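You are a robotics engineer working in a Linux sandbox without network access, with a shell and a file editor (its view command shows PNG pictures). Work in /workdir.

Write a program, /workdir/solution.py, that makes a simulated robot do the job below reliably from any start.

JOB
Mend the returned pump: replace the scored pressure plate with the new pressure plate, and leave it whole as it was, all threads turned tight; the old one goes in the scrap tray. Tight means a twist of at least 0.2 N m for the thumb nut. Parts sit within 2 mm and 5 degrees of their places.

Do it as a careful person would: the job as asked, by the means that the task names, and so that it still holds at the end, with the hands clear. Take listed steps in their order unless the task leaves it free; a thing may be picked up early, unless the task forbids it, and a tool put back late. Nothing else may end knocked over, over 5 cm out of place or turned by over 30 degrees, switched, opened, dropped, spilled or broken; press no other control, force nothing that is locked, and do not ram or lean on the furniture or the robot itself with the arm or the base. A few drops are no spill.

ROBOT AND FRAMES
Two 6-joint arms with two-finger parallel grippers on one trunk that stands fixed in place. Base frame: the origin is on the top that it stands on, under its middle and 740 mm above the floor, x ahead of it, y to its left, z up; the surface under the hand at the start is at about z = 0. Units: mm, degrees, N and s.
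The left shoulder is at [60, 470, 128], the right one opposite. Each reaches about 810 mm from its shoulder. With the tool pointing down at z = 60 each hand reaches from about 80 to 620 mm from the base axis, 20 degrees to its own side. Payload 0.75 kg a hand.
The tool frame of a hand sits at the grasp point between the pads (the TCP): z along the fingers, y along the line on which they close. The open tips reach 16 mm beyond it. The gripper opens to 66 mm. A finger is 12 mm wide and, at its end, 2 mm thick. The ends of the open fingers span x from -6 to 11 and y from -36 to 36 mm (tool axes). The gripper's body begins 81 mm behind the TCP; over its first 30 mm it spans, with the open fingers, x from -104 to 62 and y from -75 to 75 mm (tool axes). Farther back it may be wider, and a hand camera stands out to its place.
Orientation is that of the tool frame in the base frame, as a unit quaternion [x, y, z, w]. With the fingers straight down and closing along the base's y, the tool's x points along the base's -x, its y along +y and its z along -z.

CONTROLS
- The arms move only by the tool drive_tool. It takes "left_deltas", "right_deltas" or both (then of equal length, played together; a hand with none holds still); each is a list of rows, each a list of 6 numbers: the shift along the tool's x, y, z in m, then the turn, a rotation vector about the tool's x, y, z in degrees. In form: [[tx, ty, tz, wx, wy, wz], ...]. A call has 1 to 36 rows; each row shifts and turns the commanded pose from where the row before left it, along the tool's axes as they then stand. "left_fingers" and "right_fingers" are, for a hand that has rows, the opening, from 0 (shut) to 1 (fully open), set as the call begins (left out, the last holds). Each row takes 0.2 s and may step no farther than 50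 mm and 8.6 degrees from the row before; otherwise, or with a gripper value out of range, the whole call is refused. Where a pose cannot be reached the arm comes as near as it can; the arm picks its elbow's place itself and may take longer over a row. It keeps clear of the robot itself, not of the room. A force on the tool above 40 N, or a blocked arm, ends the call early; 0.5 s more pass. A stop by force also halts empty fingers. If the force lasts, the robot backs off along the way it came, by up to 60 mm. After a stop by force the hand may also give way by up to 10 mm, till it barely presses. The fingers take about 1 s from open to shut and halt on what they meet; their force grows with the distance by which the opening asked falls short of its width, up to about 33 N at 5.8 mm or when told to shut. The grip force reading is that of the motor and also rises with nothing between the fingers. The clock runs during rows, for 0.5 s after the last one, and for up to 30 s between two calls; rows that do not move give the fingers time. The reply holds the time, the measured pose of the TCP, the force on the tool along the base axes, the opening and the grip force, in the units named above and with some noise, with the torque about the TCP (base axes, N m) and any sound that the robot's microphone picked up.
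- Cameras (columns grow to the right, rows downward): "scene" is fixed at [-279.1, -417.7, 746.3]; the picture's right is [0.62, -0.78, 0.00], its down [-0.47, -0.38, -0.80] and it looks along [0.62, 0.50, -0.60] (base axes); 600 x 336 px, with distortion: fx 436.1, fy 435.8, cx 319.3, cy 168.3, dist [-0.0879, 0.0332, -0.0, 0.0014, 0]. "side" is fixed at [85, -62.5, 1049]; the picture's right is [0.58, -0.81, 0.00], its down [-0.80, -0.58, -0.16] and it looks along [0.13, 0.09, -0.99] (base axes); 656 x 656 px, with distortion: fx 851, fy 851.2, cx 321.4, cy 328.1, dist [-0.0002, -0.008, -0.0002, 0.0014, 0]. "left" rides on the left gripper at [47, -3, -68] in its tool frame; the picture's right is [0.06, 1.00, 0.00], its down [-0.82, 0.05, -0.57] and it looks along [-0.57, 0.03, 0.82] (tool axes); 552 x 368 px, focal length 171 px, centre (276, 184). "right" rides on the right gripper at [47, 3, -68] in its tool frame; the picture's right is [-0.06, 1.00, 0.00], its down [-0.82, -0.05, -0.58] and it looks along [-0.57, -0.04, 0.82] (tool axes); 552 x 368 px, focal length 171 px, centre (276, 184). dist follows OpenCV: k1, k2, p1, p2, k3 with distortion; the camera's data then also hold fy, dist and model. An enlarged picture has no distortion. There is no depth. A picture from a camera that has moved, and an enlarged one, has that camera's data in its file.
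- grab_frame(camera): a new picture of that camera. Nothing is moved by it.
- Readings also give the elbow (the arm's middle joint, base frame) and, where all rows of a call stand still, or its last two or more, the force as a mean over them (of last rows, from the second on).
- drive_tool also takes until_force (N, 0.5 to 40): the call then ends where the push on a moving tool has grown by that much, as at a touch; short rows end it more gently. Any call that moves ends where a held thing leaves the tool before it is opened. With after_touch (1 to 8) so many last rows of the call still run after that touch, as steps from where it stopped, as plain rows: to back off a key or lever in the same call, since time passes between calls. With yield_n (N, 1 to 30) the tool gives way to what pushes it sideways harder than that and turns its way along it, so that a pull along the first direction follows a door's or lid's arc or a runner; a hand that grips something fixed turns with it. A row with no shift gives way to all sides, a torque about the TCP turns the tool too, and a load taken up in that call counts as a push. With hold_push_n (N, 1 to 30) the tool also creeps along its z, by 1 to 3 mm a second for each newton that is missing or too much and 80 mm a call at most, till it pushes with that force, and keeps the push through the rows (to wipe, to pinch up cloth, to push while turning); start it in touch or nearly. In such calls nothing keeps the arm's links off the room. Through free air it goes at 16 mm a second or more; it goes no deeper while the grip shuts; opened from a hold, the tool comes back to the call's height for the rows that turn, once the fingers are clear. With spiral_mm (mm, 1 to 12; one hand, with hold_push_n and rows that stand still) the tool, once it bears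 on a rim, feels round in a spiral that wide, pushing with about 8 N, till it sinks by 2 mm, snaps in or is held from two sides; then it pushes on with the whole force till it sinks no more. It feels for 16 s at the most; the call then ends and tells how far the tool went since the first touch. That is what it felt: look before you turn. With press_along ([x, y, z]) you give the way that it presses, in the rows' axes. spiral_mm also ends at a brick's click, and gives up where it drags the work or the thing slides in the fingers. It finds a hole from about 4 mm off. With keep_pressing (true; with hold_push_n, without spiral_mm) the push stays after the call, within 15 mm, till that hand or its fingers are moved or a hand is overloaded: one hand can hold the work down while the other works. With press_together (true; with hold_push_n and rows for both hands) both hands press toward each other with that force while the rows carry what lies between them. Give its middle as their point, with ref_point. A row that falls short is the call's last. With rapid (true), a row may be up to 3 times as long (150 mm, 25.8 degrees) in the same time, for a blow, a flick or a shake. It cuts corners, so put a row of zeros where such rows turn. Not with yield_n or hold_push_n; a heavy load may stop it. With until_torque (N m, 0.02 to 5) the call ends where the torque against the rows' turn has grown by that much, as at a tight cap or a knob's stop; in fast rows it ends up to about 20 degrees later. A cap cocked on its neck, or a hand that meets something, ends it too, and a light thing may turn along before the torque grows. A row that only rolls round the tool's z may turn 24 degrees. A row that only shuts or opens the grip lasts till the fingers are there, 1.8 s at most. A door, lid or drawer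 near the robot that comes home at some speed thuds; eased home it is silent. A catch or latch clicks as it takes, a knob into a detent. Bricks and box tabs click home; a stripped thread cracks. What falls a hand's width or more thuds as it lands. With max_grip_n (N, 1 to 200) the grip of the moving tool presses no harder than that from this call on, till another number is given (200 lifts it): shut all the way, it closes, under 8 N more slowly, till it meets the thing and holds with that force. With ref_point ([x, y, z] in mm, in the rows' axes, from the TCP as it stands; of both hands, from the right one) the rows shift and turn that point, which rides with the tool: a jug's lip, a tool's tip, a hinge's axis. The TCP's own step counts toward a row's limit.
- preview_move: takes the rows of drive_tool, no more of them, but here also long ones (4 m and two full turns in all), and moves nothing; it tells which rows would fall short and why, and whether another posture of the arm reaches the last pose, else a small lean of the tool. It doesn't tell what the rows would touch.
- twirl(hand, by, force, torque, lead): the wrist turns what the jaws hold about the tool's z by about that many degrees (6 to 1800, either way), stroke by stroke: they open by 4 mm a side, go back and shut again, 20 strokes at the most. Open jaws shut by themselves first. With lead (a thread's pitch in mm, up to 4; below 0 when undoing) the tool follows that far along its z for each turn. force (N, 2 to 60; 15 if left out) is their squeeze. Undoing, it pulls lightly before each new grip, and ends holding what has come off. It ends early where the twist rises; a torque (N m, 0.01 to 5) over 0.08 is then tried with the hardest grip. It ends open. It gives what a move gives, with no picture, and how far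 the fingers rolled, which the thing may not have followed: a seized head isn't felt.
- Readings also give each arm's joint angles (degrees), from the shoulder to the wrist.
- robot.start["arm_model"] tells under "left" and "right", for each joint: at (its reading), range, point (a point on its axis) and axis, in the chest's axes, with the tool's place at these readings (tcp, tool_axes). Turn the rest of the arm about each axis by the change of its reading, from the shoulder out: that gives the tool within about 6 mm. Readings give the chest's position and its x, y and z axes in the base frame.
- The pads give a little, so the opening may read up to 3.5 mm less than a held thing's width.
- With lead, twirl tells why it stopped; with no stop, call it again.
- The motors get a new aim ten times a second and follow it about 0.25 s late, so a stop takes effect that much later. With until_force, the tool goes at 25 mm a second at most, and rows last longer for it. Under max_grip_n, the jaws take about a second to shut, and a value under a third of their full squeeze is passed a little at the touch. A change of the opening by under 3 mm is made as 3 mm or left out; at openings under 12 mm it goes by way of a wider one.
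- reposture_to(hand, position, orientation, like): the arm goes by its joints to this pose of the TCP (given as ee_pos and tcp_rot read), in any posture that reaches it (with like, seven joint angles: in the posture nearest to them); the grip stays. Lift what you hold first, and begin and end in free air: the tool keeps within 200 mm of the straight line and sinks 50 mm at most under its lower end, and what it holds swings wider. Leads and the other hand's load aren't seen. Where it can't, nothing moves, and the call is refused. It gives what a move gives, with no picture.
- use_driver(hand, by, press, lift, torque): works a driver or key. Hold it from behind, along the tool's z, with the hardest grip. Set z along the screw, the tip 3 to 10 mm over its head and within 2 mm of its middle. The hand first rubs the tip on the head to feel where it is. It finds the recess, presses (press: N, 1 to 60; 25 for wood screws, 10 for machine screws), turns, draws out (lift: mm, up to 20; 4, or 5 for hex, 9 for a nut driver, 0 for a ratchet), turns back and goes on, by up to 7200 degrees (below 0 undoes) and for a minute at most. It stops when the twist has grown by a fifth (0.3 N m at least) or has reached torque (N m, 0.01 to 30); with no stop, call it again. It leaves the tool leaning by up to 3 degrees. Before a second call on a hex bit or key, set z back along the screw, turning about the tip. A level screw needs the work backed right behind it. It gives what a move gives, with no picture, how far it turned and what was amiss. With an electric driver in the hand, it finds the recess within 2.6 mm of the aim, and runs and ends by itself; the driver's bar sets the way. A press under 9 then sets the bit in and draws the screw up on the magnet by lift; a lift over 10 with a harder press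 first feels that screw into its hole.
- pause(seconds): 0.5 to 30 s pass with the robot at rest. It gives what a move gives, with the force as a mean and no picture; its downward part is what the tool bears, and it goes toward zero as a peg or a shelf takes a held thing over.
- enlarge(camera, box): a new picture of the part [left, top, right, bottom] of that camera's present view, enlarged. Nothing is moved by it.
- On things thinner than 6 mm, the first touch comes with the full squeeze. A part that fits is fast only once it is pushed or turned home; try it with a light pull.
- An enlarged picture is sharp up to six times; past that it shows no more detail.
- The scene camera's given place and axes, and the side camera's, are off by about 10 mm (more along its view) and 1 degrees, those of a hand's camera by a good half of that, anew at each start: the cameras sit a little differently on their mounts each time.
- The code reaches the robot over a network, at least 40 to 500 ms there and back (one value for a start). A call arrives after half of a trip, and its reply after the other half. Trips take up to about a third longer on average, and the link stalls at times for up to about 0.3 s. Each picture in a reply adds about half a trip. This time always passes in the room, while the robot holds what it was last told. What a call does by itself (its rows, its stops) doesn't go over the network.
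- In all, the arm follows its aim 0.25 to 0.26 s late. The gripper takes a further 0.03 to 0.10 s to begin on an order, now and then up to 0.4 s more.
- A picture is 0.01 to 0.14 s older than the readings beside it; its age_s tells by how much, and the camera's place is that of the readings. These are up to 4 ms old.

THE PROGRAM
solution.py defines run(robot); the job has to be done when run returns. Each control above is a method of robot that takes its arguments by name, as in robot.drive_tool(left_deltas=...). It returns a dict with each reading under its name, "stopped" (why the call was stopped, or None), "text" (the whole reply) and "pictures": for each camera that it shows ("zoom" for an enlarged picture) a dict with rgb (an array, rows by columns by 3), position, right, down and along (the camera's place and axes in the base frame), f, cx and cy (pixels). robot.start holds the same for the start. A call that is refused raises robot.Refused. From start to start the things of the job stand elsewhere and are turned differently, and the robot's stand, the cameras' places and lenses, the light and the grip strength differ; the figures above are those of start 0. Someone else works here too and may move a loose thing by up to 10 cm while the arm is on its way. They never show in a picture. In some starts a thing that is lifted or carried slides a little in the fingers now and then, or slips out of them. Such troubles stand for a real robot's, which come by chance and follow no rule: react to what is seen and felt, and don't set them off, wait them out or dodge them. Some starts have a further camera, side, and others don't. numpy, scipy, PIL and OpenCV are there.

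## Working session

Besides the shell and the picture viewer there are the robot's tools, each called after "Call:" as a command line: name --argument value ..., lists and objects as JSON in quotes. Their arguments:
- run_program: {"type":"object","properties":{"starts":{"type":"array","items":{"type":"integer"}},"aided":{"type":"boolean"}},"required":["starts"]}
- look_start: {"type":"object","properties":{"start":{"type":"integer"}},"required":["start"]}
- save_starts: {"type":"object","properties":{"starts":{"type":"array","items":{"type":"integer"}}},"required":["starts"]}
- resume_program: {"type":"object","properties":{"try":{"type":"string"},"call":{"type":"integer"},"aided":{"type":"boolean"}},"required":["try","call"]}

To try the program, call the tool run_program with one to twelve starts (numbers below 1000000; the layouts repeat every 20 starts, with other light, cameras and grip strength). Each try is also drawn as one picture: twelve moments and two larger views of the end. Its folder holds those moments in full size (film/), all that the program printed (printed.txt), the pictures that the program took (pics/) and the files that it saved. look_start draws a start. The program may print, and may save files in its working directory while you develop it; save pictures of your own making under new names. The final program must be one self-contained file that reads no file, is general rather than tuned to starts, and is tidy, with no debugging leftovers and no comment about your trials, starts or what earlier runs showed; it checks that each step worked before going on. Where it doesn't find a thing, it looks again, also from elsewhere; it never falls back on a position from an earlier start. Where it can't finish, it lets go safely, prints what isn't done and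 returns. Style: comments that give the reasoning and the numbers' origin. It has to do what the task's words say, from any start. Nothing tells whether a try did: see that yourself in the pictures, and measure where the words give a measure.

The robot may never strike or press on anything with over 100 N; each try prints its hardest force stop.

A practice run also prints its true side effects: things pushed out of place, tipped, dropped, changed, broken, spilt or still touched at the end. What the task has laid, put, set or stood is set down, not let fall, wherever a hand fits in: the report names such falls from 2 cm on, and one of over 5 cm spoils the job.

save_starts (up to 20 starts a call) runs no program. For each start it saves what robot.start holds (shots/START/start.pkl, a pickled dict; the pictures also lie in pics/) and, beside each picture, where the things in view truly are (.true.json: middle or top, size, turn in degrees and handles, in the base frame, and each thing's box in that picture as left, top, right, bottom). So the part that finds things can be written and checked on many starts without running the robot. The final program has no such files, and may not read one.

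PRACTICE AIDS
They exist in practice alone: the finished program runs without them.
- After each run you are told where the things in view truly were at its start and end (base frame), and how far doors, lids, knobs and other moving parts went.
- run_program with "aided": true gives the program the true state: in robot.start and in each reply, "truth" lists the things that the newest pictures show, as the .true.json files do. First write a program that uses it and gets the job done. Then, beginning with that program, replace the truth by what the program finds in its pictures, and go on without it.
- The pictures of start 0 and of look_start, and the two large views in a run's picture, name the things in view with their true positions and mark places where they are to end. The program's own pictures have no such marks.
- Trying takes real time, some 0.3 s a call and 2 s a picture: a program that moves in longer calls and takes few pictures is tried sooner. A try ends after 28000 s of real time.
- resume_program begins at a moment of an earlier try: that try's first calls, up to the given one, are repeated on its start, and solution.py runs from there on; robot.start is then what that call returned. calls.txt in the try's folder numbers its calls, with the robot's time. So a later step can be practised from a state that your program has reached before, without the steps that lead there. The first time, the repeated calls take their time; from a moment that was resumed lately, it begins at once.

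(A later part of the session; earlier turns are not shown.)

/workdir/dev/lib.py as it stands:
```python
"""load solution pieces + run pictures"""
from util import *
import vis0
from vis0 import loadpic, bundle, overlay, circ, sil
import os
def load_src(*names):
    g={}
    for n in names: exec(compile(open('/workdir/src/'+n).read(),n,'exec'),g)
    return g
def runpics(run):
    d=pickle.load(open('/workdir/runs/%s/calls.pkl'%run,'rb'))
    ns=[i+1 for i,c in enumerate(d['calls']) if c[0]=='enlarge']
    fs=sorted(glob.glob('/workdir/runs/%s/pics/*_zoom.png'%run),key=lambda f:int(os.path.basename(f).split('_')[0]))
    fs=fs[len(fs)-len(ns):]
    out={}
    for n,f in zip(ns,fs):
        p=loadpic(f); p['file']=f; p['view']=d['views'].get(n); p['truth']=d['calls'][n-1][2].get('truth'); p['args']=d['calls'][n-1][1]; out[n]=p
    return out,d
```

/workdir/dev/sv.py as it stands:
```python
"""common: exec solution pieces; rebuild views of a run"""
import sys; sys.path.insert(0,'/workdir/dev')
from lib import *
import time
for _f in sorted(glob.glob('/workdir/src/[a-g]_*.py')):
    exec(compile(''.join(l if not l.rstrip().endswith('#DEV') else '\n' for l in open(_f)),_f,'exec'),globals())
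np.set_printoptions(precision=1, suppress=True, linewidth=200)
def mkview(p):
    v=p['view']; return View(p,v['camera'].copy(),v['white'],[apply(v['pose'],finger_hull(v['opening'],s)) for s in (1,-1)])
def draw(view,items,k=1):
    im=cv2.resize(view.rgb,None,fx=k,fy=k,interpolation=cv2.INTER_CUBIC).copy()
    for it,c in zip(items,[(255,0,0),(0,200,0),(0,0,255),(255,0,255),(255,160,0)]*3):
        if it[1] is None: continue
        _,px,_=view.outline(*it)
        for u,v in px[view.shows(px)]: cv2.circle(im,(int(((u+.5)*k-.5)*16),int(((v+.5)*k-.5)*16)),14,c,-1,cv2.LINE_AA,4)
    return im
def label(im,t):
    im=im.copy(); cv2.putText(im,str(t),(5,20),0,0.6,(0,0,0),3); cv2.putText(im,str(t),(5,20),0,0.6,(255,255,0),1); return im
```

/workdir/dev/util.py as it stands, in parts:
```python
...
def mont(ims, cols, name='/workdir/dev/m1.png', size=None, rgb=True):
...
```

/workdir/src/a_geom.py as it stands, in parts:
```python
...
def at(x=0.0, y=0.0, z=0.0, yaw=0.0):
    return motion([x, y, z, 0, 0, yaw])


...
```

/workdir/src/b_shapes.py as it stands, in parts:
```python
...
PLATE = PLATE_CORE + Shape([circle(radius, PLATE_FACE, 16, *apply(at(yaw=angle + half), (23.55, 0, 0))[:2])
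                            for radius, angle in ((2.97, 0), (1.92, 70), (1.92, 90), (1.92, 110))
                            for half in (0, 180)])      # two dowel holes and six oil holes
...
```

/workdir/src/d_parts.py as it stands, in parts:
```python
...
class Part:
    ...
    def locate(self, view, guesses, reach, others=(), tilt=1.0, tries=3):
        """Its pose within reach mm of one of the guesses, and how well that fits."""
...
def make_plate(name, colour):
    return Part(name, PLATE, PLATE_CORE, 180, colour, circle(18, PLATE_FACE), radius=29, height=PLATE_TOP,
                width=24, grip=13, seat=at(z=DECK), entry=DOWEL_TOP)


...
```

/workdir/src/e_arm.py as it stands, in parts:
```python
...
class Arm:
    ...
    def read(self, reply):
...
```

```bash
cd /workdir && cat > dev/lg.sh <<'E'
#!/bin/bash
# lg.sh run from to [width]
awk -v a=$2 -v b=$3 '/^\[[0-9]+ [0-9]+\]/{n=substr($1,2)+0; if(n>=a&&n<=b) print; next} /Trouble:|Refused:/{if(n>=a&&n<=b) print}' /workdir/runs/$1/log.txt | grep -v TROUBLE | sed -e 's/  */ /g' -e 's/\[ /[/g' -e 's/ \]/]/g' -e 's/\([0-9]\)\. /\1 /g' -e 's/\.0\b//g' -e 's/-0 /0 /g' -e 's/^\[\([0-9]*\) [0-9]*\]/\1/' | cut -c1-${4:-150}
E
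chmod +x dev/lg.sh; dev/lg.sh 013_start12 436 482; echo; dev/lg.sh 013_start1 272 290;  echo; dev/lg.sh 013_start7 126 142
```

```text
438 measure thumb nut 438 0.86 24.3 [-0.2 0.3 0.3 0.1 -0.1 0.6] [0.2 0 18.5 -0.3 0.2 106.4] T:[0.1 -0.1 0.3] z26 y-53 t1
438 travel left [263.4 14.3 150.8] 92 level 170
439 >> drive_tool {} stopped in row 8 (left hand): the held thing left the tool; the commanded pose is now the measured one []
<run_path>.Trouble: stopped in row 8 (left hand): the held thing left the tool; the commanded pose is now the measured one
442 travel left [238.7 231.7 141.9] 96 level 150
444 check thumb nut 444 0 0 
444 travel left [238.7 231.5 200.] 0 level 150
446 spot thumb nut [(446, 0.8, [216, 335, -2, 2])]
447 travel left [215.7 335.3 48.] 77 level 50
449 check thumb nut 449 0.83 [0.2 -0.2 0 -0.4 0.2 -6.6] T:[0.9 0.7 0.] z8 y78 t180
450 settle 1.5 True 1 [0.6 -0.1 -6.1] -> [0.3 0.7 -1.5 0.3 0.2 0.3]
452 check thumb nut 452 0.83 [0.3 -0.1 0 0 -0.2 -0.1] T:[1.1 0.6 -0.] z8 y78 t180
453 settle 0.7 True 1 [0.5 -1 -1.9] -> [-0.3 -0.5 0.3 0 -0.1 -0.1]
456 measure thumb nut 456 0.85 24.3 [0.1 0.2 0 0.1 0.2 0.2] [0.5 0.1 18.5 -0.2 0 81.5] T:[0.5 0.3 0.] z27 y78 t180
456 travel left [263.5 14.5 150.8] 92 level 170
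459 sight 0.73 459 [-0.4 0 0.2 0.1 -0.5 -0.2]
460 measure thumb nut 460 0.83 24.3 [0 0 0.1 -0.2 -0.1 0.] [0.5 0 18.4 0.1 0.1 81.5] T:[-0.4 0 1.1] z134 y93 t179
461 settle 1.5 True 1 [1.3 -1.1 -3.8] -> [0.6 -0.3 1 0.1 0.4 0.3]
462 sight 0.74 462 [0.1 -0.1 -0.1 0.1 0 0.1]
463 measure thumb nut 463 0.81 24.3 [0 0 0 0.1 0 0.] [0.5 0 18.4 0 0.1 81.5] T:[-0.6 0.2 1.1] z129 y93 t180
466 settle 0.4 True 3 [0.5 -0.2 -1.8] -> [0.1 0.1 1 0.3 0.1 -0.]
467 lower 3 [-0.5 0.8 5.6 0 -0.1 -0.2] [-2.4 4.4 0.4]
468 lower 3 [-0.4 0.1 0.3 0.1 0.1 -0.] [0 0.8 1.]
471 turn False -164.8 24.3 [-0.3 0.6 -3.8]
474 check thumb nut 474 0.47 [0.6 -3.2 -3.7 -0.6 -0.2 -5.2] T:[0.6 -3.1 4.5] z115 y130 t180
476 settle 0.9 True 2 [0.8 -4.5 1.4] -> [-0.5 0.1 -0.2 -0.1 0.1 -0.4]
477 >> drive_tool {'left_fingers': 0, 'until_torque': 0.12} stopped in row 7 (left hand): the torque grew by the amount asked; the commanded pose is n
477 turn True 77.2 24.1 [0.2 -2 1.5]
479 check thumb nut 479 0.81 [-1.1 3.3 -3.8 -0.3 -0.2 -3.1] T:[-0.6 0.2 0.7] z115 y44 t180

272 settle 0.7 True 1 [0.1 0.5 -1.6] -> [-0.6 0.2 0 0 -0.1 0.4]
275 measure new plate 275 0.71 22.8 [0 -0.4 -0.2 0 0 0.2] [0.7 -0.1 28.8 0.1 0.1 44.7] T:[-1 -0.1 -1.2] z33 y-94 t0
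275 park new plate [195 50 0 0 0 -14.7] -26.48
275 travel right [195.6 50.4 50.8] 30 level 60
276 >> drive_tool {} stopped in row 9 (right hand): the held thing left the tool; the commanded pose is now the measured one []
<run_path>.Trouble: stopped in row 9 (right hand): the held thing left the tool; the commanded pose is now the measured one
279 travel right [177.4 -52.3 105.9] 50 level 110
281 check new plate 281 0 0 
281 travel right [177.2 -52.4 200.] 0 level 0
283 spot new plate [(283, 0.87, [166, -102, -5, -11])]
284 travel right [165.8 -102.4 62.4] 49 level 70
286 check new plate 286 0.74 [0.3 1 -1.1 0.1 0 -0.] T:[-0.7 -0.3 -0.9] z15 y-98 t0
287 settle 1.5 True 1 [-0.7 -0.4 -8.3] -> [-0.5 -0.4 -1 0.2 0 -0.]
289 check new plate 289 0.7 [0 -0.2 0.1 0 0 -0.1] T:[-0.6 -0.5 -0.8] z15 y-98 t0
290 settle 0.7 True 1 [0.4 -0.3 -1.9] -> [0.4 -0.3 -0.5 0 0 0.5]

127 measure thumb nut 127 0.77 24.1 [-0.1 0 1.6 -1 0.6 -3.8] [0.3 0 19.4 0.1 0.8 106.1] T:[-0.4 -0.3 0.6] z136 y45 t1
127 park thumb nut [210 275 0 0 0 -136.1] -18.78
127 travel left [210.2 275 41.4] -30 level 170
129 >> drive_tool {} stopped in row 12 (left hand): the held thing left the tool; the commanded pose is now the measured one ['heard: thud']
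<run_path>.Trouble: stopped in row 12 (left hand): the held thing left the tool; the commanded pose is now the measured one
132 travel left [209.2 275 95.5] 13 level 100
134 check thumb nut 134 0 0 
134 travel left [209.1 275 200.] 0 level 100
136 spot thumb nut [(136, 0.81, [218, 272, -3, 6])]
137 travel left [218.5 272 48.] 96 level 60
139 check thumb nut 139 0.83 [-0.9 -0.5 0.6 -0.3 0.1 2.4] T:[-1.2 1 0.6] z8 y-88 t0
140 settle 1.5 True 1 [-3.2 1.7 -6.7] -> [0.1 0.2 -0.1 0 -0.2 0.2]
142 check thumb nut 142 0.8 [-0.1 0.1 0.3 -0.1 0.1 0.1] T:[-1.2 1.1 0.9] z8 y-88 t0
```

```bash
cd /workdir/dev && python3 - <<'E'
from sv import *
P,d=runpics('013_start12'); ns=sorted(P); a=ns.index(438)
mont([label(P[n]['rgb'],n) for n in (ns[a-1],438,446,452,456,479)],3,size=(552,368))
E
```

```text
(no output)
```

View /workdir/dev/m1.png

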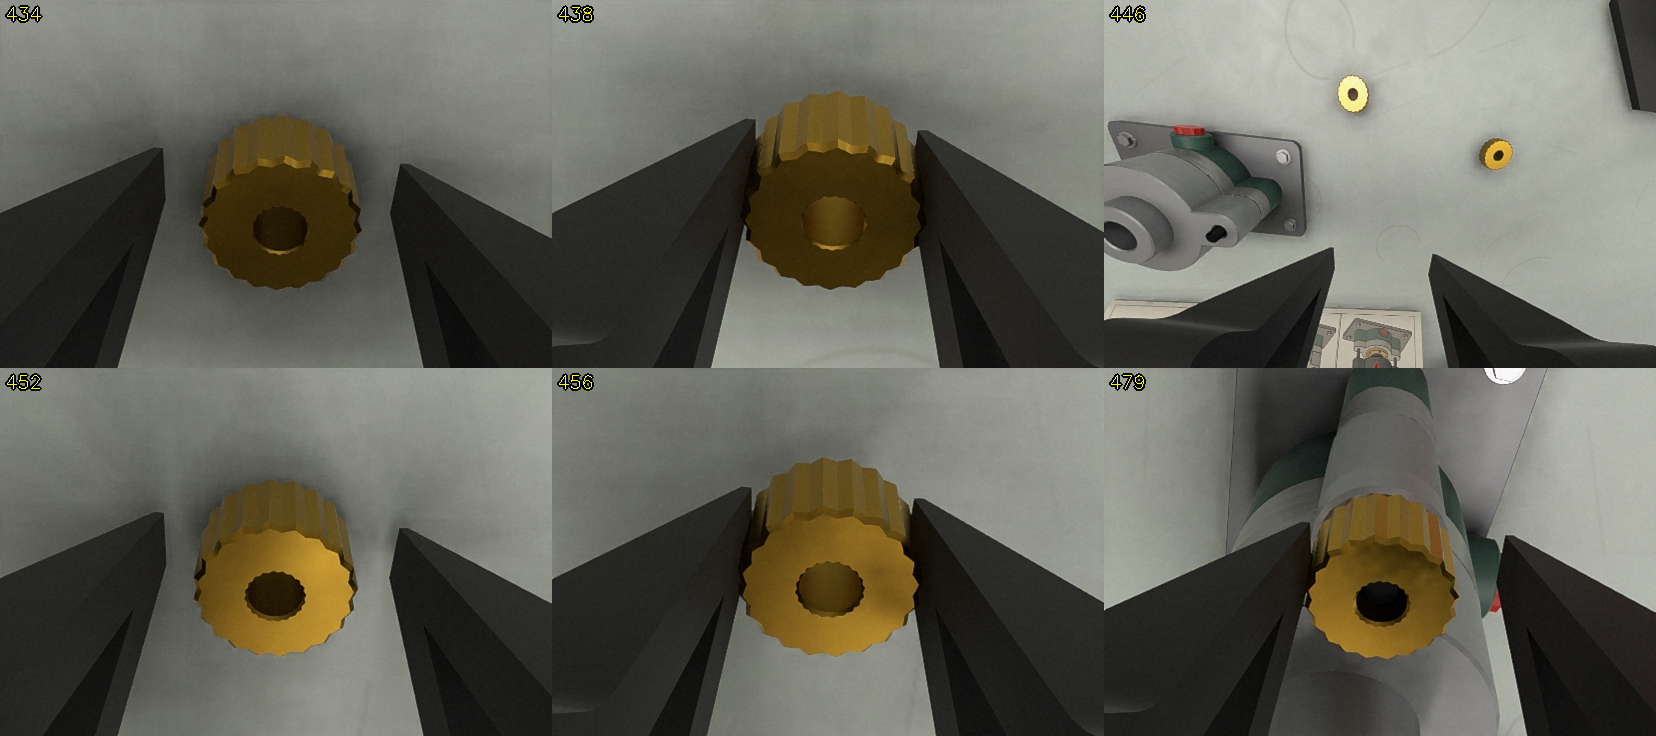

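```bash
cd /workdir && dev/lg.sh 013_start3 100 112 130; python3 - <<'E'
import pickle,numpy as np
d=pickle.load(open('/workdir/runs/013_start3/calls.pkl','rb'))
for i in (110,111,112):
    n,k,r=d['calls'][i-1]; print(i,n,len(k.get('left_deltas',[])),k.get('left_fingers'),[r.get('left_'+x) for x in ('ee_pos','wrist_force','moment','gripper_width','joint angles')])
E
echo; dev/lg.sh 013_start4 286 314 | grep -v lower; echo; dev/lg.sh 013_start11 290 345 130
```

```text
100 sight 0.75 100 [-0.3 0.1 0.4 -0.1 -0.1 0.1]
101 check thumb nut 101 0.79 [0.1 0 0.5 0 -0.3 -9.1] T:[0.1 0 0.7] z115 y-90 t0
102 settle 1.5 True 1 [0.5 0.9 -5.2] -> [0.7 -0.2 0.1 -0.2 0 0.2]
104 check thumb nut 104 0.81 [0 0 0 -0.2 0.1 0.1] T:[0.1 0 0.7] z115 y-90 t0
110 settle 0.7 True 6 [-1.2 -0.1 -5.3] -> [-0.1 0.7 0.2 0.2 0.1 0.2]
111 turn False 164.8 24.7 [-3.8 6.6 -0.6]
112 >> drive_tool {'left_fingers': 0.5227272727272727} stopped in row 12 (left hand): the force on the tool passed its limit at 58
<run_path>.Trouble: stopped in row 12 (left hand): the force on the tool passed its limit at 58 N (the readings are from after the
110 drive_tool 1 None [[317.8, 1.0, 123.7], [-0.6, 0.8, 0.8], [0.11, -0.02, 0.01], 40.0, [61.6, 40.1, 0.0, 49.1, -1.0, 91.8, -160.3]]
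111 drive_tool 18 0.0 [[318.2, 1.1, 123.1], [-3.8, 6.6, -0.6], [-0.19, -0.21, 0.0], 24.7, [61.5, 40.5, 0.0, 48.6, -0.8, 92.3, 164.8]]
112 drive_tool 18 0.5227272727272727 [[287.3, 3.5, 121.8], [-0.1, -0.3, 0.2], [0.13, 0.06, -0.02], 34.7, [63.7, 39.9, 0.0, 50.1, 0.8, 95.6, 15.2]]

286 check new plate 286 0.72 [0.3 0 0.3 -0.1 -0.1 0.] T:[0.9 0.8 0.2] z15 y106 t0
287 settle 0.7 True 1 [0.5 -0.5 -1.5] -> [0.5 0.2 -0.4 0 -0.1 -0.3]
290 measure new plate 290 0.62 22.7 [0 0.6 0 -0.1 -1.5 87.1] [-0.5 0 28.2 0.1 0 -101.9] T:[0.6 0.9 0.1] z30 y106 t1
290 travel left [307.8 136.5 115.7] 76 level 170
293 sight 0.77 293 [0 -0.1 0.1 0 0.1 0.]
294 measure new plate 294 0.72 22.7 [-0.1 0.1 -7.2 -0.4 0.3 -86.3] [-0.6 0.1 35.4 -0.2 -0.1 -15.6] T:[0.1 -0.5 0.1] z94 y-177 t0
308 settle 1.5 False 14 [0 -0.5 -0.4] -> [0 -2.2 2.2 0 -0.6 43.6]
309 sight 0.76 309 [0.5 0.2 0.1 0.1 0.2 -0.2]
310 measure new plate 310 0.76 22.7 [0.1 0 0 -0.1 -0.1 -0.3] [-0.5 0.1 35.4 -0.2 0 -15.3] T:[0.5 0.4 0.6] z91 y-134 t1
313 >> drive_tool {} None ['left hand out of reach, approached as far as the arm can: row 1 (row 1: joint 6 at its end (1 is at the shoulder); short b

292 settle 1.5 False 14 [-0.4 1.8 -15.3] -> [-0.9 1.2 -7.3 0.5 -0.4 -44.5]
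293 sight 0.67 293 [0.4 -0.4 0.6 0.2 0.3 -0.5]
294 measure new plate 294 0.59 22.7 [0 0 -0.1 -0.7 -0.6 -87.2] [-0.4 0 28.4 0 -0.1 103.2] T:[0.2 -0.5 1.5] z100 y135 t0
308 settle 0.4 False 14 [-1.2 1.5 -10.8] -> [0.7 -0.1 -0.6 0.1 -0.3 1.8]
309 lower 3 [0.8 0.4 10.9 0.1 0 0.1] [-0.5 1.5 -0.2]
310 lower 3 [1 -0.6 9.8 -0.1 0 0.] [-0.2 1.2 7.6]
311 lower 3 [1.2 -1.1 9.5 -0.3 -0.2 -0.] [0.1 0.8 13.1]
314 sight 0.77 314 [-0.3 0.2 -0.3 -0.2 -0.3 0.5]
315 measure new plate 315 0.61 22.9 [-0.3 0.3 0.1 0.4 0.2 87.7] [0 -0.2 28.2 0.6 0.8 15.4] T:[-0.1 0 0.7] z95 y178 t1
329 settle 1.5 False 14 [0.2 -0.1 -2.] -> [-0.3 -0.5 -2.6 -0.1 0.3 -47.2]
330 sight 0.68 330 [0.1 -0.2 0.6 0.1 0.2 -0.3]
331 measure new plate 331 0.6 22.7 [0.1 -0.1 -0.1 0.1 0.3 -74.2] [-0.1 -0.1 28.3 1 0.4 89.6] T:[0.4 0.1 0.8] z96 y137 t0
342 settle 0.4 True 11 [-0.4 -0.2 -6.1] -> [0.2 -0.4 0 0.5 0.2 0.]
343 lower 3 [0.3 -0.2 10.1 -0.4 -0.2 -0.1] [-1.3 4.2 -1.9]
344 lower 3 [0.4 -0.3 10.1 -0.5 -0.2 0.] [-1.8 4.9 3.6]
345 lower 3 [1 -0.7 10 -0.4 -0.3 0.1] [-2.2 4.7 10.6]
```

```bash
cd /workdir && python3 - <<'E'
import pickle,numpy as np
np.set_printoptions(precision=2,suppress=True,linewidth=150)
for run,ii in (('013_start3',(111,112)),('013_start12',(889,890,891,892))):
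  d=pickle.load(open('/workdir/runs/%s/calls.pkl'%run,'rb'))
  for i in ii:
    n,k,r=d['calls'][i-1]
    if 'left_deltas' not in k: continue
    R=np.array(k['left_deltas'])*[1000,1000,1000,1,1,1]; print(i,r['t'],len(R),k.get('left_fingers'),abs(R).sum(0),R[:3,5],[r.get('left_'+x) for x in ('ee_pos','wrist_force','gripper_width','joint angles')])
E
dev/lg.sh 013_start3 113 122 130 | grep check; cd dev; python3 - <<'E'
from sv import *
P,d=runpics('013_start3'); ns=sorted(P); a=ns.index(104)
mont([label(P[n]['rgb'],n) for n in ns[a:a+3]],3,size=(500,333))
E
```

```text
111 219.6 18 0.0 [  0.     0.     0.     0.     0.   325.66] [ -0.    -0.   -20.69] [[318.2, 1.1, 123.1], [-3.8, 6.6, -0.6], 24.7, [61.5, 40.5, 0.0, 48.6, -0.8, 92.3, 164.8]]
112 223.0 18 0.5227272727272727 [  0.     0.     0.     0.     0.   330.16] [-0.   -0.   20.97] [[287.3, 3.5, 121.8], [-0.1, -0.3, 0.2], 34.7, [63.7, 39.9, 0.0, 50.1, 0.8, 95.6, 15.2]]
890 1507.4 1 None [0.73 2.12 3.56 0.59 0.13 0.05] [0.05] [[263.8, -5.7, 124.6], [0.6, 0.0, 1.9], 39.6, [67.2, 33.9, 0.0, 59.9, -1.1, 85.8, -159.5]]
891 1512.1 18 0.0 [  0.     0.     0.     0.     0.   325.19] [ -0.    -0.   -20.97] [[263.3, -5.6, 123.5], [-1.0, 3.9, 0.6], 24.6, [67.2, 33.7, 0.0, 60.4, -1.0, 85.3, 165.0]]
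892 1515.4 18 0.5227272727272727 [  0.     0.     0.     0.     0.   330.36] [ 0.    0.   20.98] [[232.6, -1.0, 122.1], [-1.9, 4.5, -2.1], 34.6, [69.7, 33.6, 0.0, 60.9, 0.4, 89.3, 12.9]]
119 check thumb nut 119 0.8 [-0.4 -0.5 0.9 0.4 -0.4 3.] T:[-0.4 -0.6 0.5] z116 y-105 t0
121 check thumb nut 121 0.78 [-0.2 0.1 -0.1 -0.2 0.2 0.1] T:[-0.6 -0.4 0.5] z116 y-105 t0
```

View /workdir/dev/m1.png

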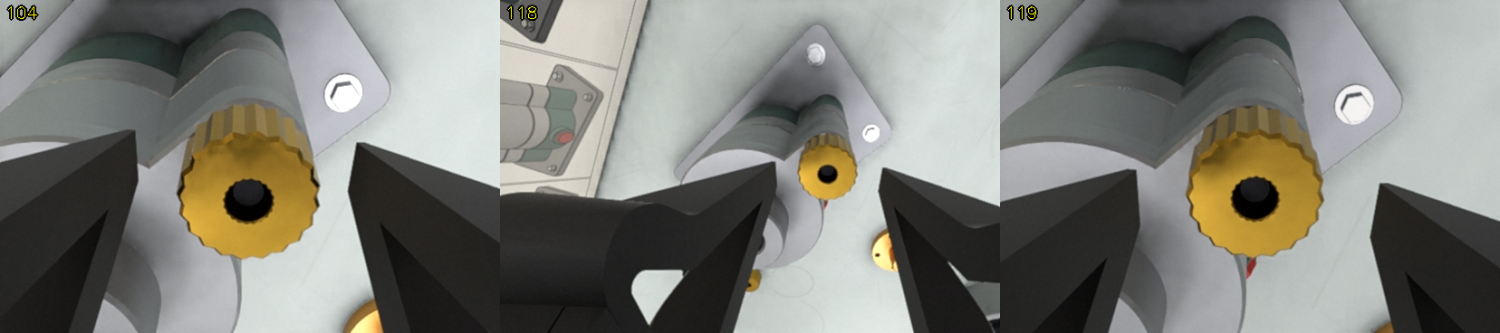

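```bash
cd /workdir/dev && rm -f t1.pkl t2.pkl t4.pkl && cat > mkdata.py <<'E'
from sv import *
import re
def data(runs,names):
    D=[]
    for r in runs:
        P,d=runpics(r); L=open('/workdir/runs/%s/log.txt'%r).read()
        c=[t for n in P for t in P[n]['truth'] or [] if t['name']=='pump cover']
        if not c: continue
        c=c[0]['centre']
        for kind,name,n in re.findall(r'(check|measure) (%s) (\d+) 0\.[1-9]'%names,L):
            p=P[int(n)]; w=name.split(); t=[t for t in p['truth'] if w[0] in t['name'] and w[-1] in t['name']]
            if not t: continue
            t=t[0]; T=p['view']['pump']@at(t['centre'][0]-c[0],t['centre'][1]-c[1],t['centre'][2],t['yaw'])
            D.append((r[9:]+':'+n,kind,name,p,t,T))
    return D
if __name__=='__main__':
    runs=[os.path.basename(r) for a in sys.argv[3:] for r in sorted(glob.glob('/workdir/runs/%s*'%a))]
    D=data(runs,sys.argv[1]); pickle.dump(D,open(sys.argv[2],'wb')); print(len(D))
E
python3 mkdata.py 'new plate' pl.pkl 011 013 && python3 - <<'E'
from sv import *
D=pickle.load(open('pl.pkl','rb')); ims=[]
for nm,kind,name,p,t,T in D:
    if nm in ('4:290','4:294','11:294','11:315','11:331','15:291'):
        v=mkview(p); q,sh=make_plate('n',brass).locate(v,[T@at(z=-15.2)],6,tilt=3); ims.append(label(draw(v,[(PLATE,q)]),nm))
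mont(ims,3,size=(500,333))
E
```

```text
118
```

View /workdir/dev/m1.png

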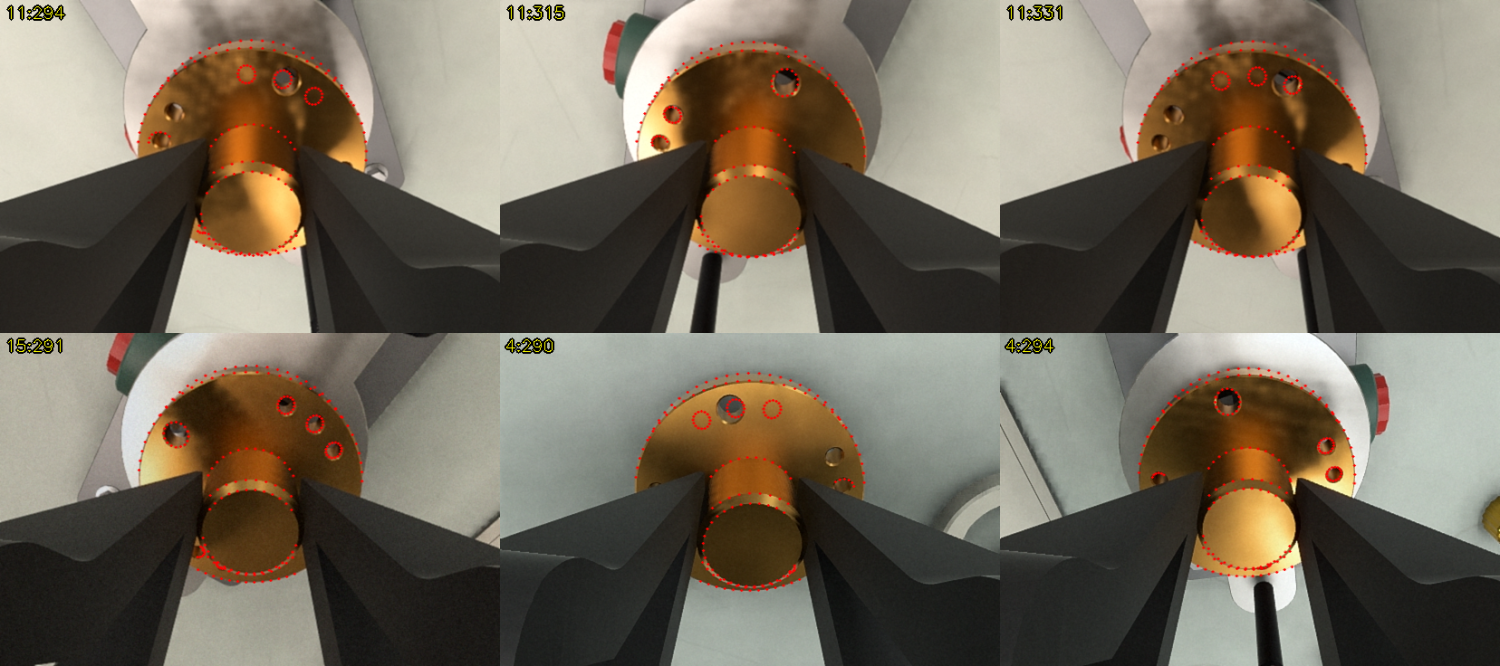

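```bash
cd /workdir; wc -l src/*; cat src/a_geom.py src/b_shapes.py
```

```text
   82 src/a_geom.py
  178 src/b_shapes.py
  176 src/c_vision.py
  122 src/d_parts.py
  298 src/e_arm.py
   60 src/f_bench.py
  531 src/g_job.py
   59 src/x_explore.py
   46 src/x_explore2.py
    1 src/x_survey.py
   65 src/z_dev.py
 1618 total
import copy
import dataclasses
import itertools

import cv2
import numpy as np
from scipy import ndimage

inv = np.linalg.inv
norm = np.linalg.norm


class Trouble(Exception):
    """A step that did not work out."""


# ---------------------------------------------------------------- geometry
# Poses are 4 x 4 matrices; lengths are in mm and angles in degrees.

def frame(rotation, position):
    pose = np.eye(4)
    pose[:3, :3], pose[:3, 3] = rotation, position
    return pose


def motion(six):
    """The pose for a shift and a rotation vector."""
    return frame(cv2.Rodrigues(np.radians(np.asarray(six[3:6], float)))[0], six[:3])


def vector(pose):
    """The shift and the rotation vector of a pose."""
    r = pose[:3, :3]
    axis = np.array([r[2, 1] - r[1, 2], r[0, 2] - r[2, 0], r[1, 0] - r[0, 1]]) / 2
    angle = np.arctan2(norm(axis), (np.trace(r) - 1) / 2)
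    turn = cv2.Rodrigues(r)[0].ravel() if angle > 3 else axis / np.sinc(angle / np.pi)
    return np.r_[pose[:3, 3], np.degrees(turn)]


def at(x=0.0, y=0.0, z=0.0, yaw=0.0):
    return motion([x, y, z, 0, 0, yaw])


def apply(pose, points):
    return np.asarray(points) @ pose[:3, :3].T + pose[:3, 3]


def gap(pose, goal):
    """Shift and turn, in world axes, that lead from one pose to another."""
    return np.r_[goal[:3, 3] - pose[:3, 3], vector(goal @ inv(pose))[3:]]


def moved(pose, six):
    """The pose after such a shift and turn."""
    return frame(motion(six)[:3, :3] @ pose[:3, :3], pose[:3, 3] + six[:3])


def apart(pose, other):
    """The level distance between two poses."""
    return norm(pose[:2, 3] - other[:2, 3])


def yaw_of(pose):
    return np.degrees(np.arctan2(pose[1, 0], pose[0, 0]))


def tilt_of(pose):
    return np.degrees(np.arccos(np.clip(pose[2, 2], -1, 1)))


def wrap(angle, period=360):
    return (angle + period / 2) % period - period / 2


def nearest_rotation(columns):
    u, _, v = np.linalg.svd(np.array(columns, float).T)
    return u @ v


DOWN = frame(np.diag([-1.0, 1.0, -1.0]), (0, 0, 0))    # fingers down, closing along y


# ---------------------------------------------------------------- shapes
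# An edge is a list of samples, each a point and the edge's direction there.

def circle(radius, z, count=36, x=0.0, y=0.0, arc=(0, 360)):
    a = np.radians(arc[0] + (np.arange(count) + 0.5) / count * (arc[1] - arc[0]))
    return np.c_[x + radius * np.cos(a), y + radius * np.sin(a), np.full(count, z),
                 -np.sin(a), np.cos(a), np.zeros(count)]


def line(start, end, count):
    start, way = np.array(start, float), np.subtract(end, start)
    steps = (np.arange(count)[:, None] + 0.5) / count
    return np.c_[start + steps * way, np.tile(way / norm(way), (count, 1))]


class Shape:
    """What a camera sees of a thing.

    edges: sharp edges. barrels: upright cylinders (x, y, radius, bottom, top) whose
    flanks show as edges. solids: cylinders that hide what is behind them; a sixth
    number is the radius of a bore through one.
    """

    def __init__(self, edges, barrels=(), solids=()):
        self.edges, self.barrels, self.solids = np.vstack(edges), list(barrels), list(solids)

    def __add__(self, other):
        return Shape([self.edges, other.edges], self.barrels + other.barrels, self.solids + other.solids)

    def shifted(self, x=0.0, y=0.0, z=0.0):
        def shift(c):
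            return (c[0] + x, c[1] + y, c[2], c[3] + z, c[4] + z, *c[5:])
        return Shape([self.edges + [x, y, z, 0, 0, 0]], map(shift, self.barrels), map(shift, self.solids))

    def outline(self, eye):
        """The edge samples that show from the point eye."""
        found = [self.edges]
        for x, y, radius, bottom, top in self.barrels:
            bearing = np.arctan2(eye[1] - y, eye[0] - x)
            spread = np.arccos(min(radius / np.hypot(eye[0] - x, eye[1] - y), 1))
            # Seen nearly end on, a flank shrinks to a few pixels.
            for a in (bearing - spread, bearing + spread) if spread > 0.8 else ():
                foot = (x + radius * np.cos(a), y + radius * np.sin(a))
                found.append(line((*foot, bottom), (*foot, top), int((top - bottom) / 4) + 1))
        found = np.vstack(found)
        return found[~self.hides(found[:, :3], eye)]

    def hides(self, points, eye, margin=-0.25):
        """Which points lie behind the solids, each grown by margin."""
        ray = eye - points
        rise = np.where(abs(ray[:, 2]) < 1e-6, 1e-6, ray[:, 2])
        flat = ray[:, 0] + 1j * ray[:, 1]
        hidden = np.zeros(len(points), bool)
        for x, y, radius, bottom, top, *bore in self.solids:
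            ends = (np.array([[bottom + 0.25], [top - 0.25]]) - points[:, 2]) / rise
            enter, leave = np.maximum(ends.min(0), 0), np.minimum(ends.max(0), 1)
            start = points[:, 0] - x + 1j * (points[:, 1] - y)
            nearest = np.clip(-(start * flat.conj()).real / (abs(flat) ** 2 + 1e-9), enter, leave)
            hit = (leave > enter) & (abs(start + nearest * flat) < radius + margin)
            if bore:
                hit &= np.maximum(abs(start + enter * flat), abs(start + leave * flat)) > bore[0] - margin
            hidden |= hit
        return hidden


class Coil(Shape):
    """A spring of four turns with flattened ends. Its outline is that of its outermost wire."""

    def __init__(self, radius, wire, height):
        middle = circle(radius, 0, 288, arc=(0, 4 * 360))
        middle[:, 2] = np.interp(np.linspace(0, 4, len(middle)), (0.5, 3.5), (wire, height - wire))
        super().__init__([middle], [], [(0, 0, radius + wire, wire, height - wire, radius - wire)])
        self.wire = wire

    def outline(self, eye):
        middle = self.edges[:, :3] - eye
        ends = self.edges[np.r_[0:72, -72:0]]
        aside = np.cross(ends[:, 3:], ends[:, :3] - eye)
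        aside = np.c_[aside * self.wire / norm(aside, axis=1, keepdims=True), 0 * aside]
        flanks = np.vstack([ends + aside, ends - aside])
        rays = flanks[:, :3] - eye
        passing = (middle ** 2).sum(1) - (rays @ middle.T / norm(rays, axis=1, keepdims=True)) ** 2
        return flanks[passing.min(1) > 0.94 * self.wire ** 2]


# The sizes below were measured in enlarged pictures of the parts. The pump's frame has
# its origin on the bench under the shaft, the studs along y and the dowels along x.
STUD_Y, STUD_TOP = 52.0, 118.3
DECK, DOWEL_TOP = 66.0, 73.5            # plate and cover stand on the deck
COVER_EAR, COVER_TOP = 41.2, 61.2
PLATE_FACE, PLATE_TOP = 9.0, 30.4
SPRING_HEIGHT = 14.2


def casing(z, inset=0.0):
    """The outline of body and cover: a circle with an ear round each stud."""
    radius, ear = 39 - inset, 13.15 - inset
    a, y = np.degrees(np.arcsin(ear / radius)), np.sqrt(radius ** 2 - ear ** 2)
    return np.vstack([circle(radius, z, 30, arc=(a - 90, 90 - a)), circle(radius, z, 30, arc=(90 + a, 270 - a)),
                      circle(ear, z, 12, y=STUD_Y, arc=(0, 180)), circle(ear, z, 12, y=-STUD_Y, arc=(180, 360))]
                     + [line((i * ear, j * y, z), (i * ear, j * STUD_Y, z), 4) for i in (1, -1) for j in (1, -1)])


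def casing_shape(edges, bottom, top):
    ears = [(0, s * y, 13.15, bottom, top) for y in (STUD_Y, 46, 41, 36) for s in (1, -1)]
    round_part = [(0, 0, 39, bottom, top)]
    return Shape(edges, round_part + ears[:2], round_part + ears)


def rounded_box(a, b, corner, z):
    """A level rectangle of half sides a and b with round corners."""
    i, j = a - corner, b - corner
    return np.vstack([line((s * a, -j, z), (s * a, j, z), int(j / 2.5)) for s in (1, -1)]
                     + [line((-i, s * b, z), (i, s * b, z), int(i / 2.5)) for s in (1, -1)]
                     + [circle(corner, z, 4, x, y, (k * 90, k * 90 + 90))
                        for k, (x, y) in enumerate([(i, j), (-i, j), (-i, -j), (i, -j)])])


def knurl(outer, inner, z):
    """The zigzag rim of a thumb nut, which has 20 flutes."""
    corners = [apply(at(z=z, yaw=9 * k), (inner if k % 2 else outer, 0, 0)) for k in range(41)]
    return np.vstack([line(a, b, 2) for a, b in zip(corners, corners[1:])])


STUDS = [(0, s * STUD_Y, 3.85, DECK, STUD_TOP) for s in (1, -1)]
PORTS = [(s * 45, 0, 15, 15, 42) for s in (1, -1)]      # there is one, on either side
BODY = casing_shape([casing(47), casing(DECK)], 11, DECK) + Shape(
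    [rounded_box(47.5, 84.5, 7.8, 10.7)] + [circle(6.63, 11.7, 16, x, y) for x in (34, -34) for y in (70, -70)],
    STUDS, STUDS + PORTS)       # with the foot and its bolts' washers
COVER_BOSS = Shape([circle(20, COVER_EAR), circle(20, COVER_TOP - 1, 48), circle(19, COVER_TOP, 48),
                    circle(9.9, COVER_TOP - 1)], [(0, 0, 20, COVER_EAR, COVER_TOP - 1)],
                   [(0, 0, 38, 0, COVER_EAR), (0, 0, 20, COVER_EAR, COVER_TOP - 1)])
COVER_CORE = COVER_BOSS + Shape([circle(39, COVER_EAR - 1, 60), circle(38, COVER_EAR, 60)])
COVER = COVER_BOSS + casing_shape([casing(COVER_EAR - 1), casing(COVER_EAR, 1)] + [
    circle(4.36, COVER_EAR - 1.1, 24, y=y) for y in (STUD_Y, -STUD_Y)], 0, COVER_EAR - 1)
NUT_BORE = Shape([circle(4.31, 15.4, 30)], [], [(0, 0, 12.4, 0.8, 15.2)])
NUT_CORE = NUT_BORE + Shape([circle(12.6, 0.8), circle(12.6, 15), circle(11.9, 15.9)])
NUT = NUT_BORE + Shape([knurl(13, 12.23, 0.8), knurl(13, 12.23, 15), knurl(12.22, 11.5, 15.9)])
RING = Shape([circle(r, z, 48) for r, z in ((20, 0.8), (20, 7.2), (19.2, 8), (13.2, 8), (12.4, 7.2), (12.4, 0.8))],
             [], [(0, 0, 20, 0.8, 7.2, 12.4)])
SPRING = Coil(15.5, 1.42, SPRING_HEIGHT)
PLATE_BOSS = (0, 0, 12, PLATE_FACE, PLATE_TOP - 1.5)
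PLATE_CORE = Shape([circle(29, 0.3, 72), circle(29, PLATE_FACE, 72), circle(12, PLATE_FACE),
                    circle(12, PLATE_TOP - 1.5), circle(10.5, PLATE_TOP)],
                   [PLATE_BOSS], [PLATE_BOSS, (0, 0, 29, 0, PLATE_FACE)])
PLATE = PLATE_CORE + Shape([circle(radius, PLATE_FACE, 16, *apply(at(yaw=angle + half), (23.55, 0, 0))[:2])
                            for radius, angle in ((2.97, 0), (1.92, 70), (1.92, 90), (1.92, 110))
                            for half in (0, 180)])      # two dowel holes and six oil holes
TRAY_FLOOR, TRAY_RIM = 4.0, 28.0
TRAY = Shape([rounded_box(65, 60, 9, TRAY_RIM)])

TIP = 16.0      # the fingertips lie this far beyond the TCP


def finger_edges(opening):
    """The fingers' outline as their own camera sees it, in the tool frame."""
    found = []
    for s in (1, -1):
        near, far, heel, outer, back = [(x, s * (opening / 2 + y), z) for x, y, z in (
            (8.41, -0.12, TIP), (-1.61, -0.12, TIP + 0.08), (-22.1, 5.65, -40), (8.41, 1.43, TIP), (13.44, 13.24, -10))]
        found += [line(near, far, 14)[1:-1], line(far, heel, 40)[1:], line(outer, back, 24)[1:]]
    return Shape(found)


def finger_hull(opening, side):
    """Corners of a convex body that holds one finger."""
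    corners = np.array([(8.4, -0.1, TIP), (-1.6, -0.1, TIP), (8.4, 1.5, TIP), (-28, 7.3, -56),
                        (18, 24, -33), (-20, 42, -56), (19, 42, -45), (20, 7, -56)])
    return (corners + [0, opening / 2, 0]) * [1, side, 1]


def hand_points(opening):
    """Points all over the underside of the hand: fingers, rail, motor and camera."""
    fingers = [(x, side * (opening / 2 + y), z) for side in (1, -1) for xs, y, z in (
        ((-6, 11), 2, TIP), ((-12, 14), 13, -10), ((-20, 0, 18), 24, -33), ((-28, -5, 19), 42, -45)) for x in xs]
    blocks = [(x, y, z) for x0, x1, half, z in ((-45, 45, 77, -78), (-130, -45, 35, -78), (35, 75, 22, -52))
              for x in np.linspace(x0, x1, 7) for y in np.linspace(-half, half, int(half / 7))]
    return np.array(fingers + blocks)
```

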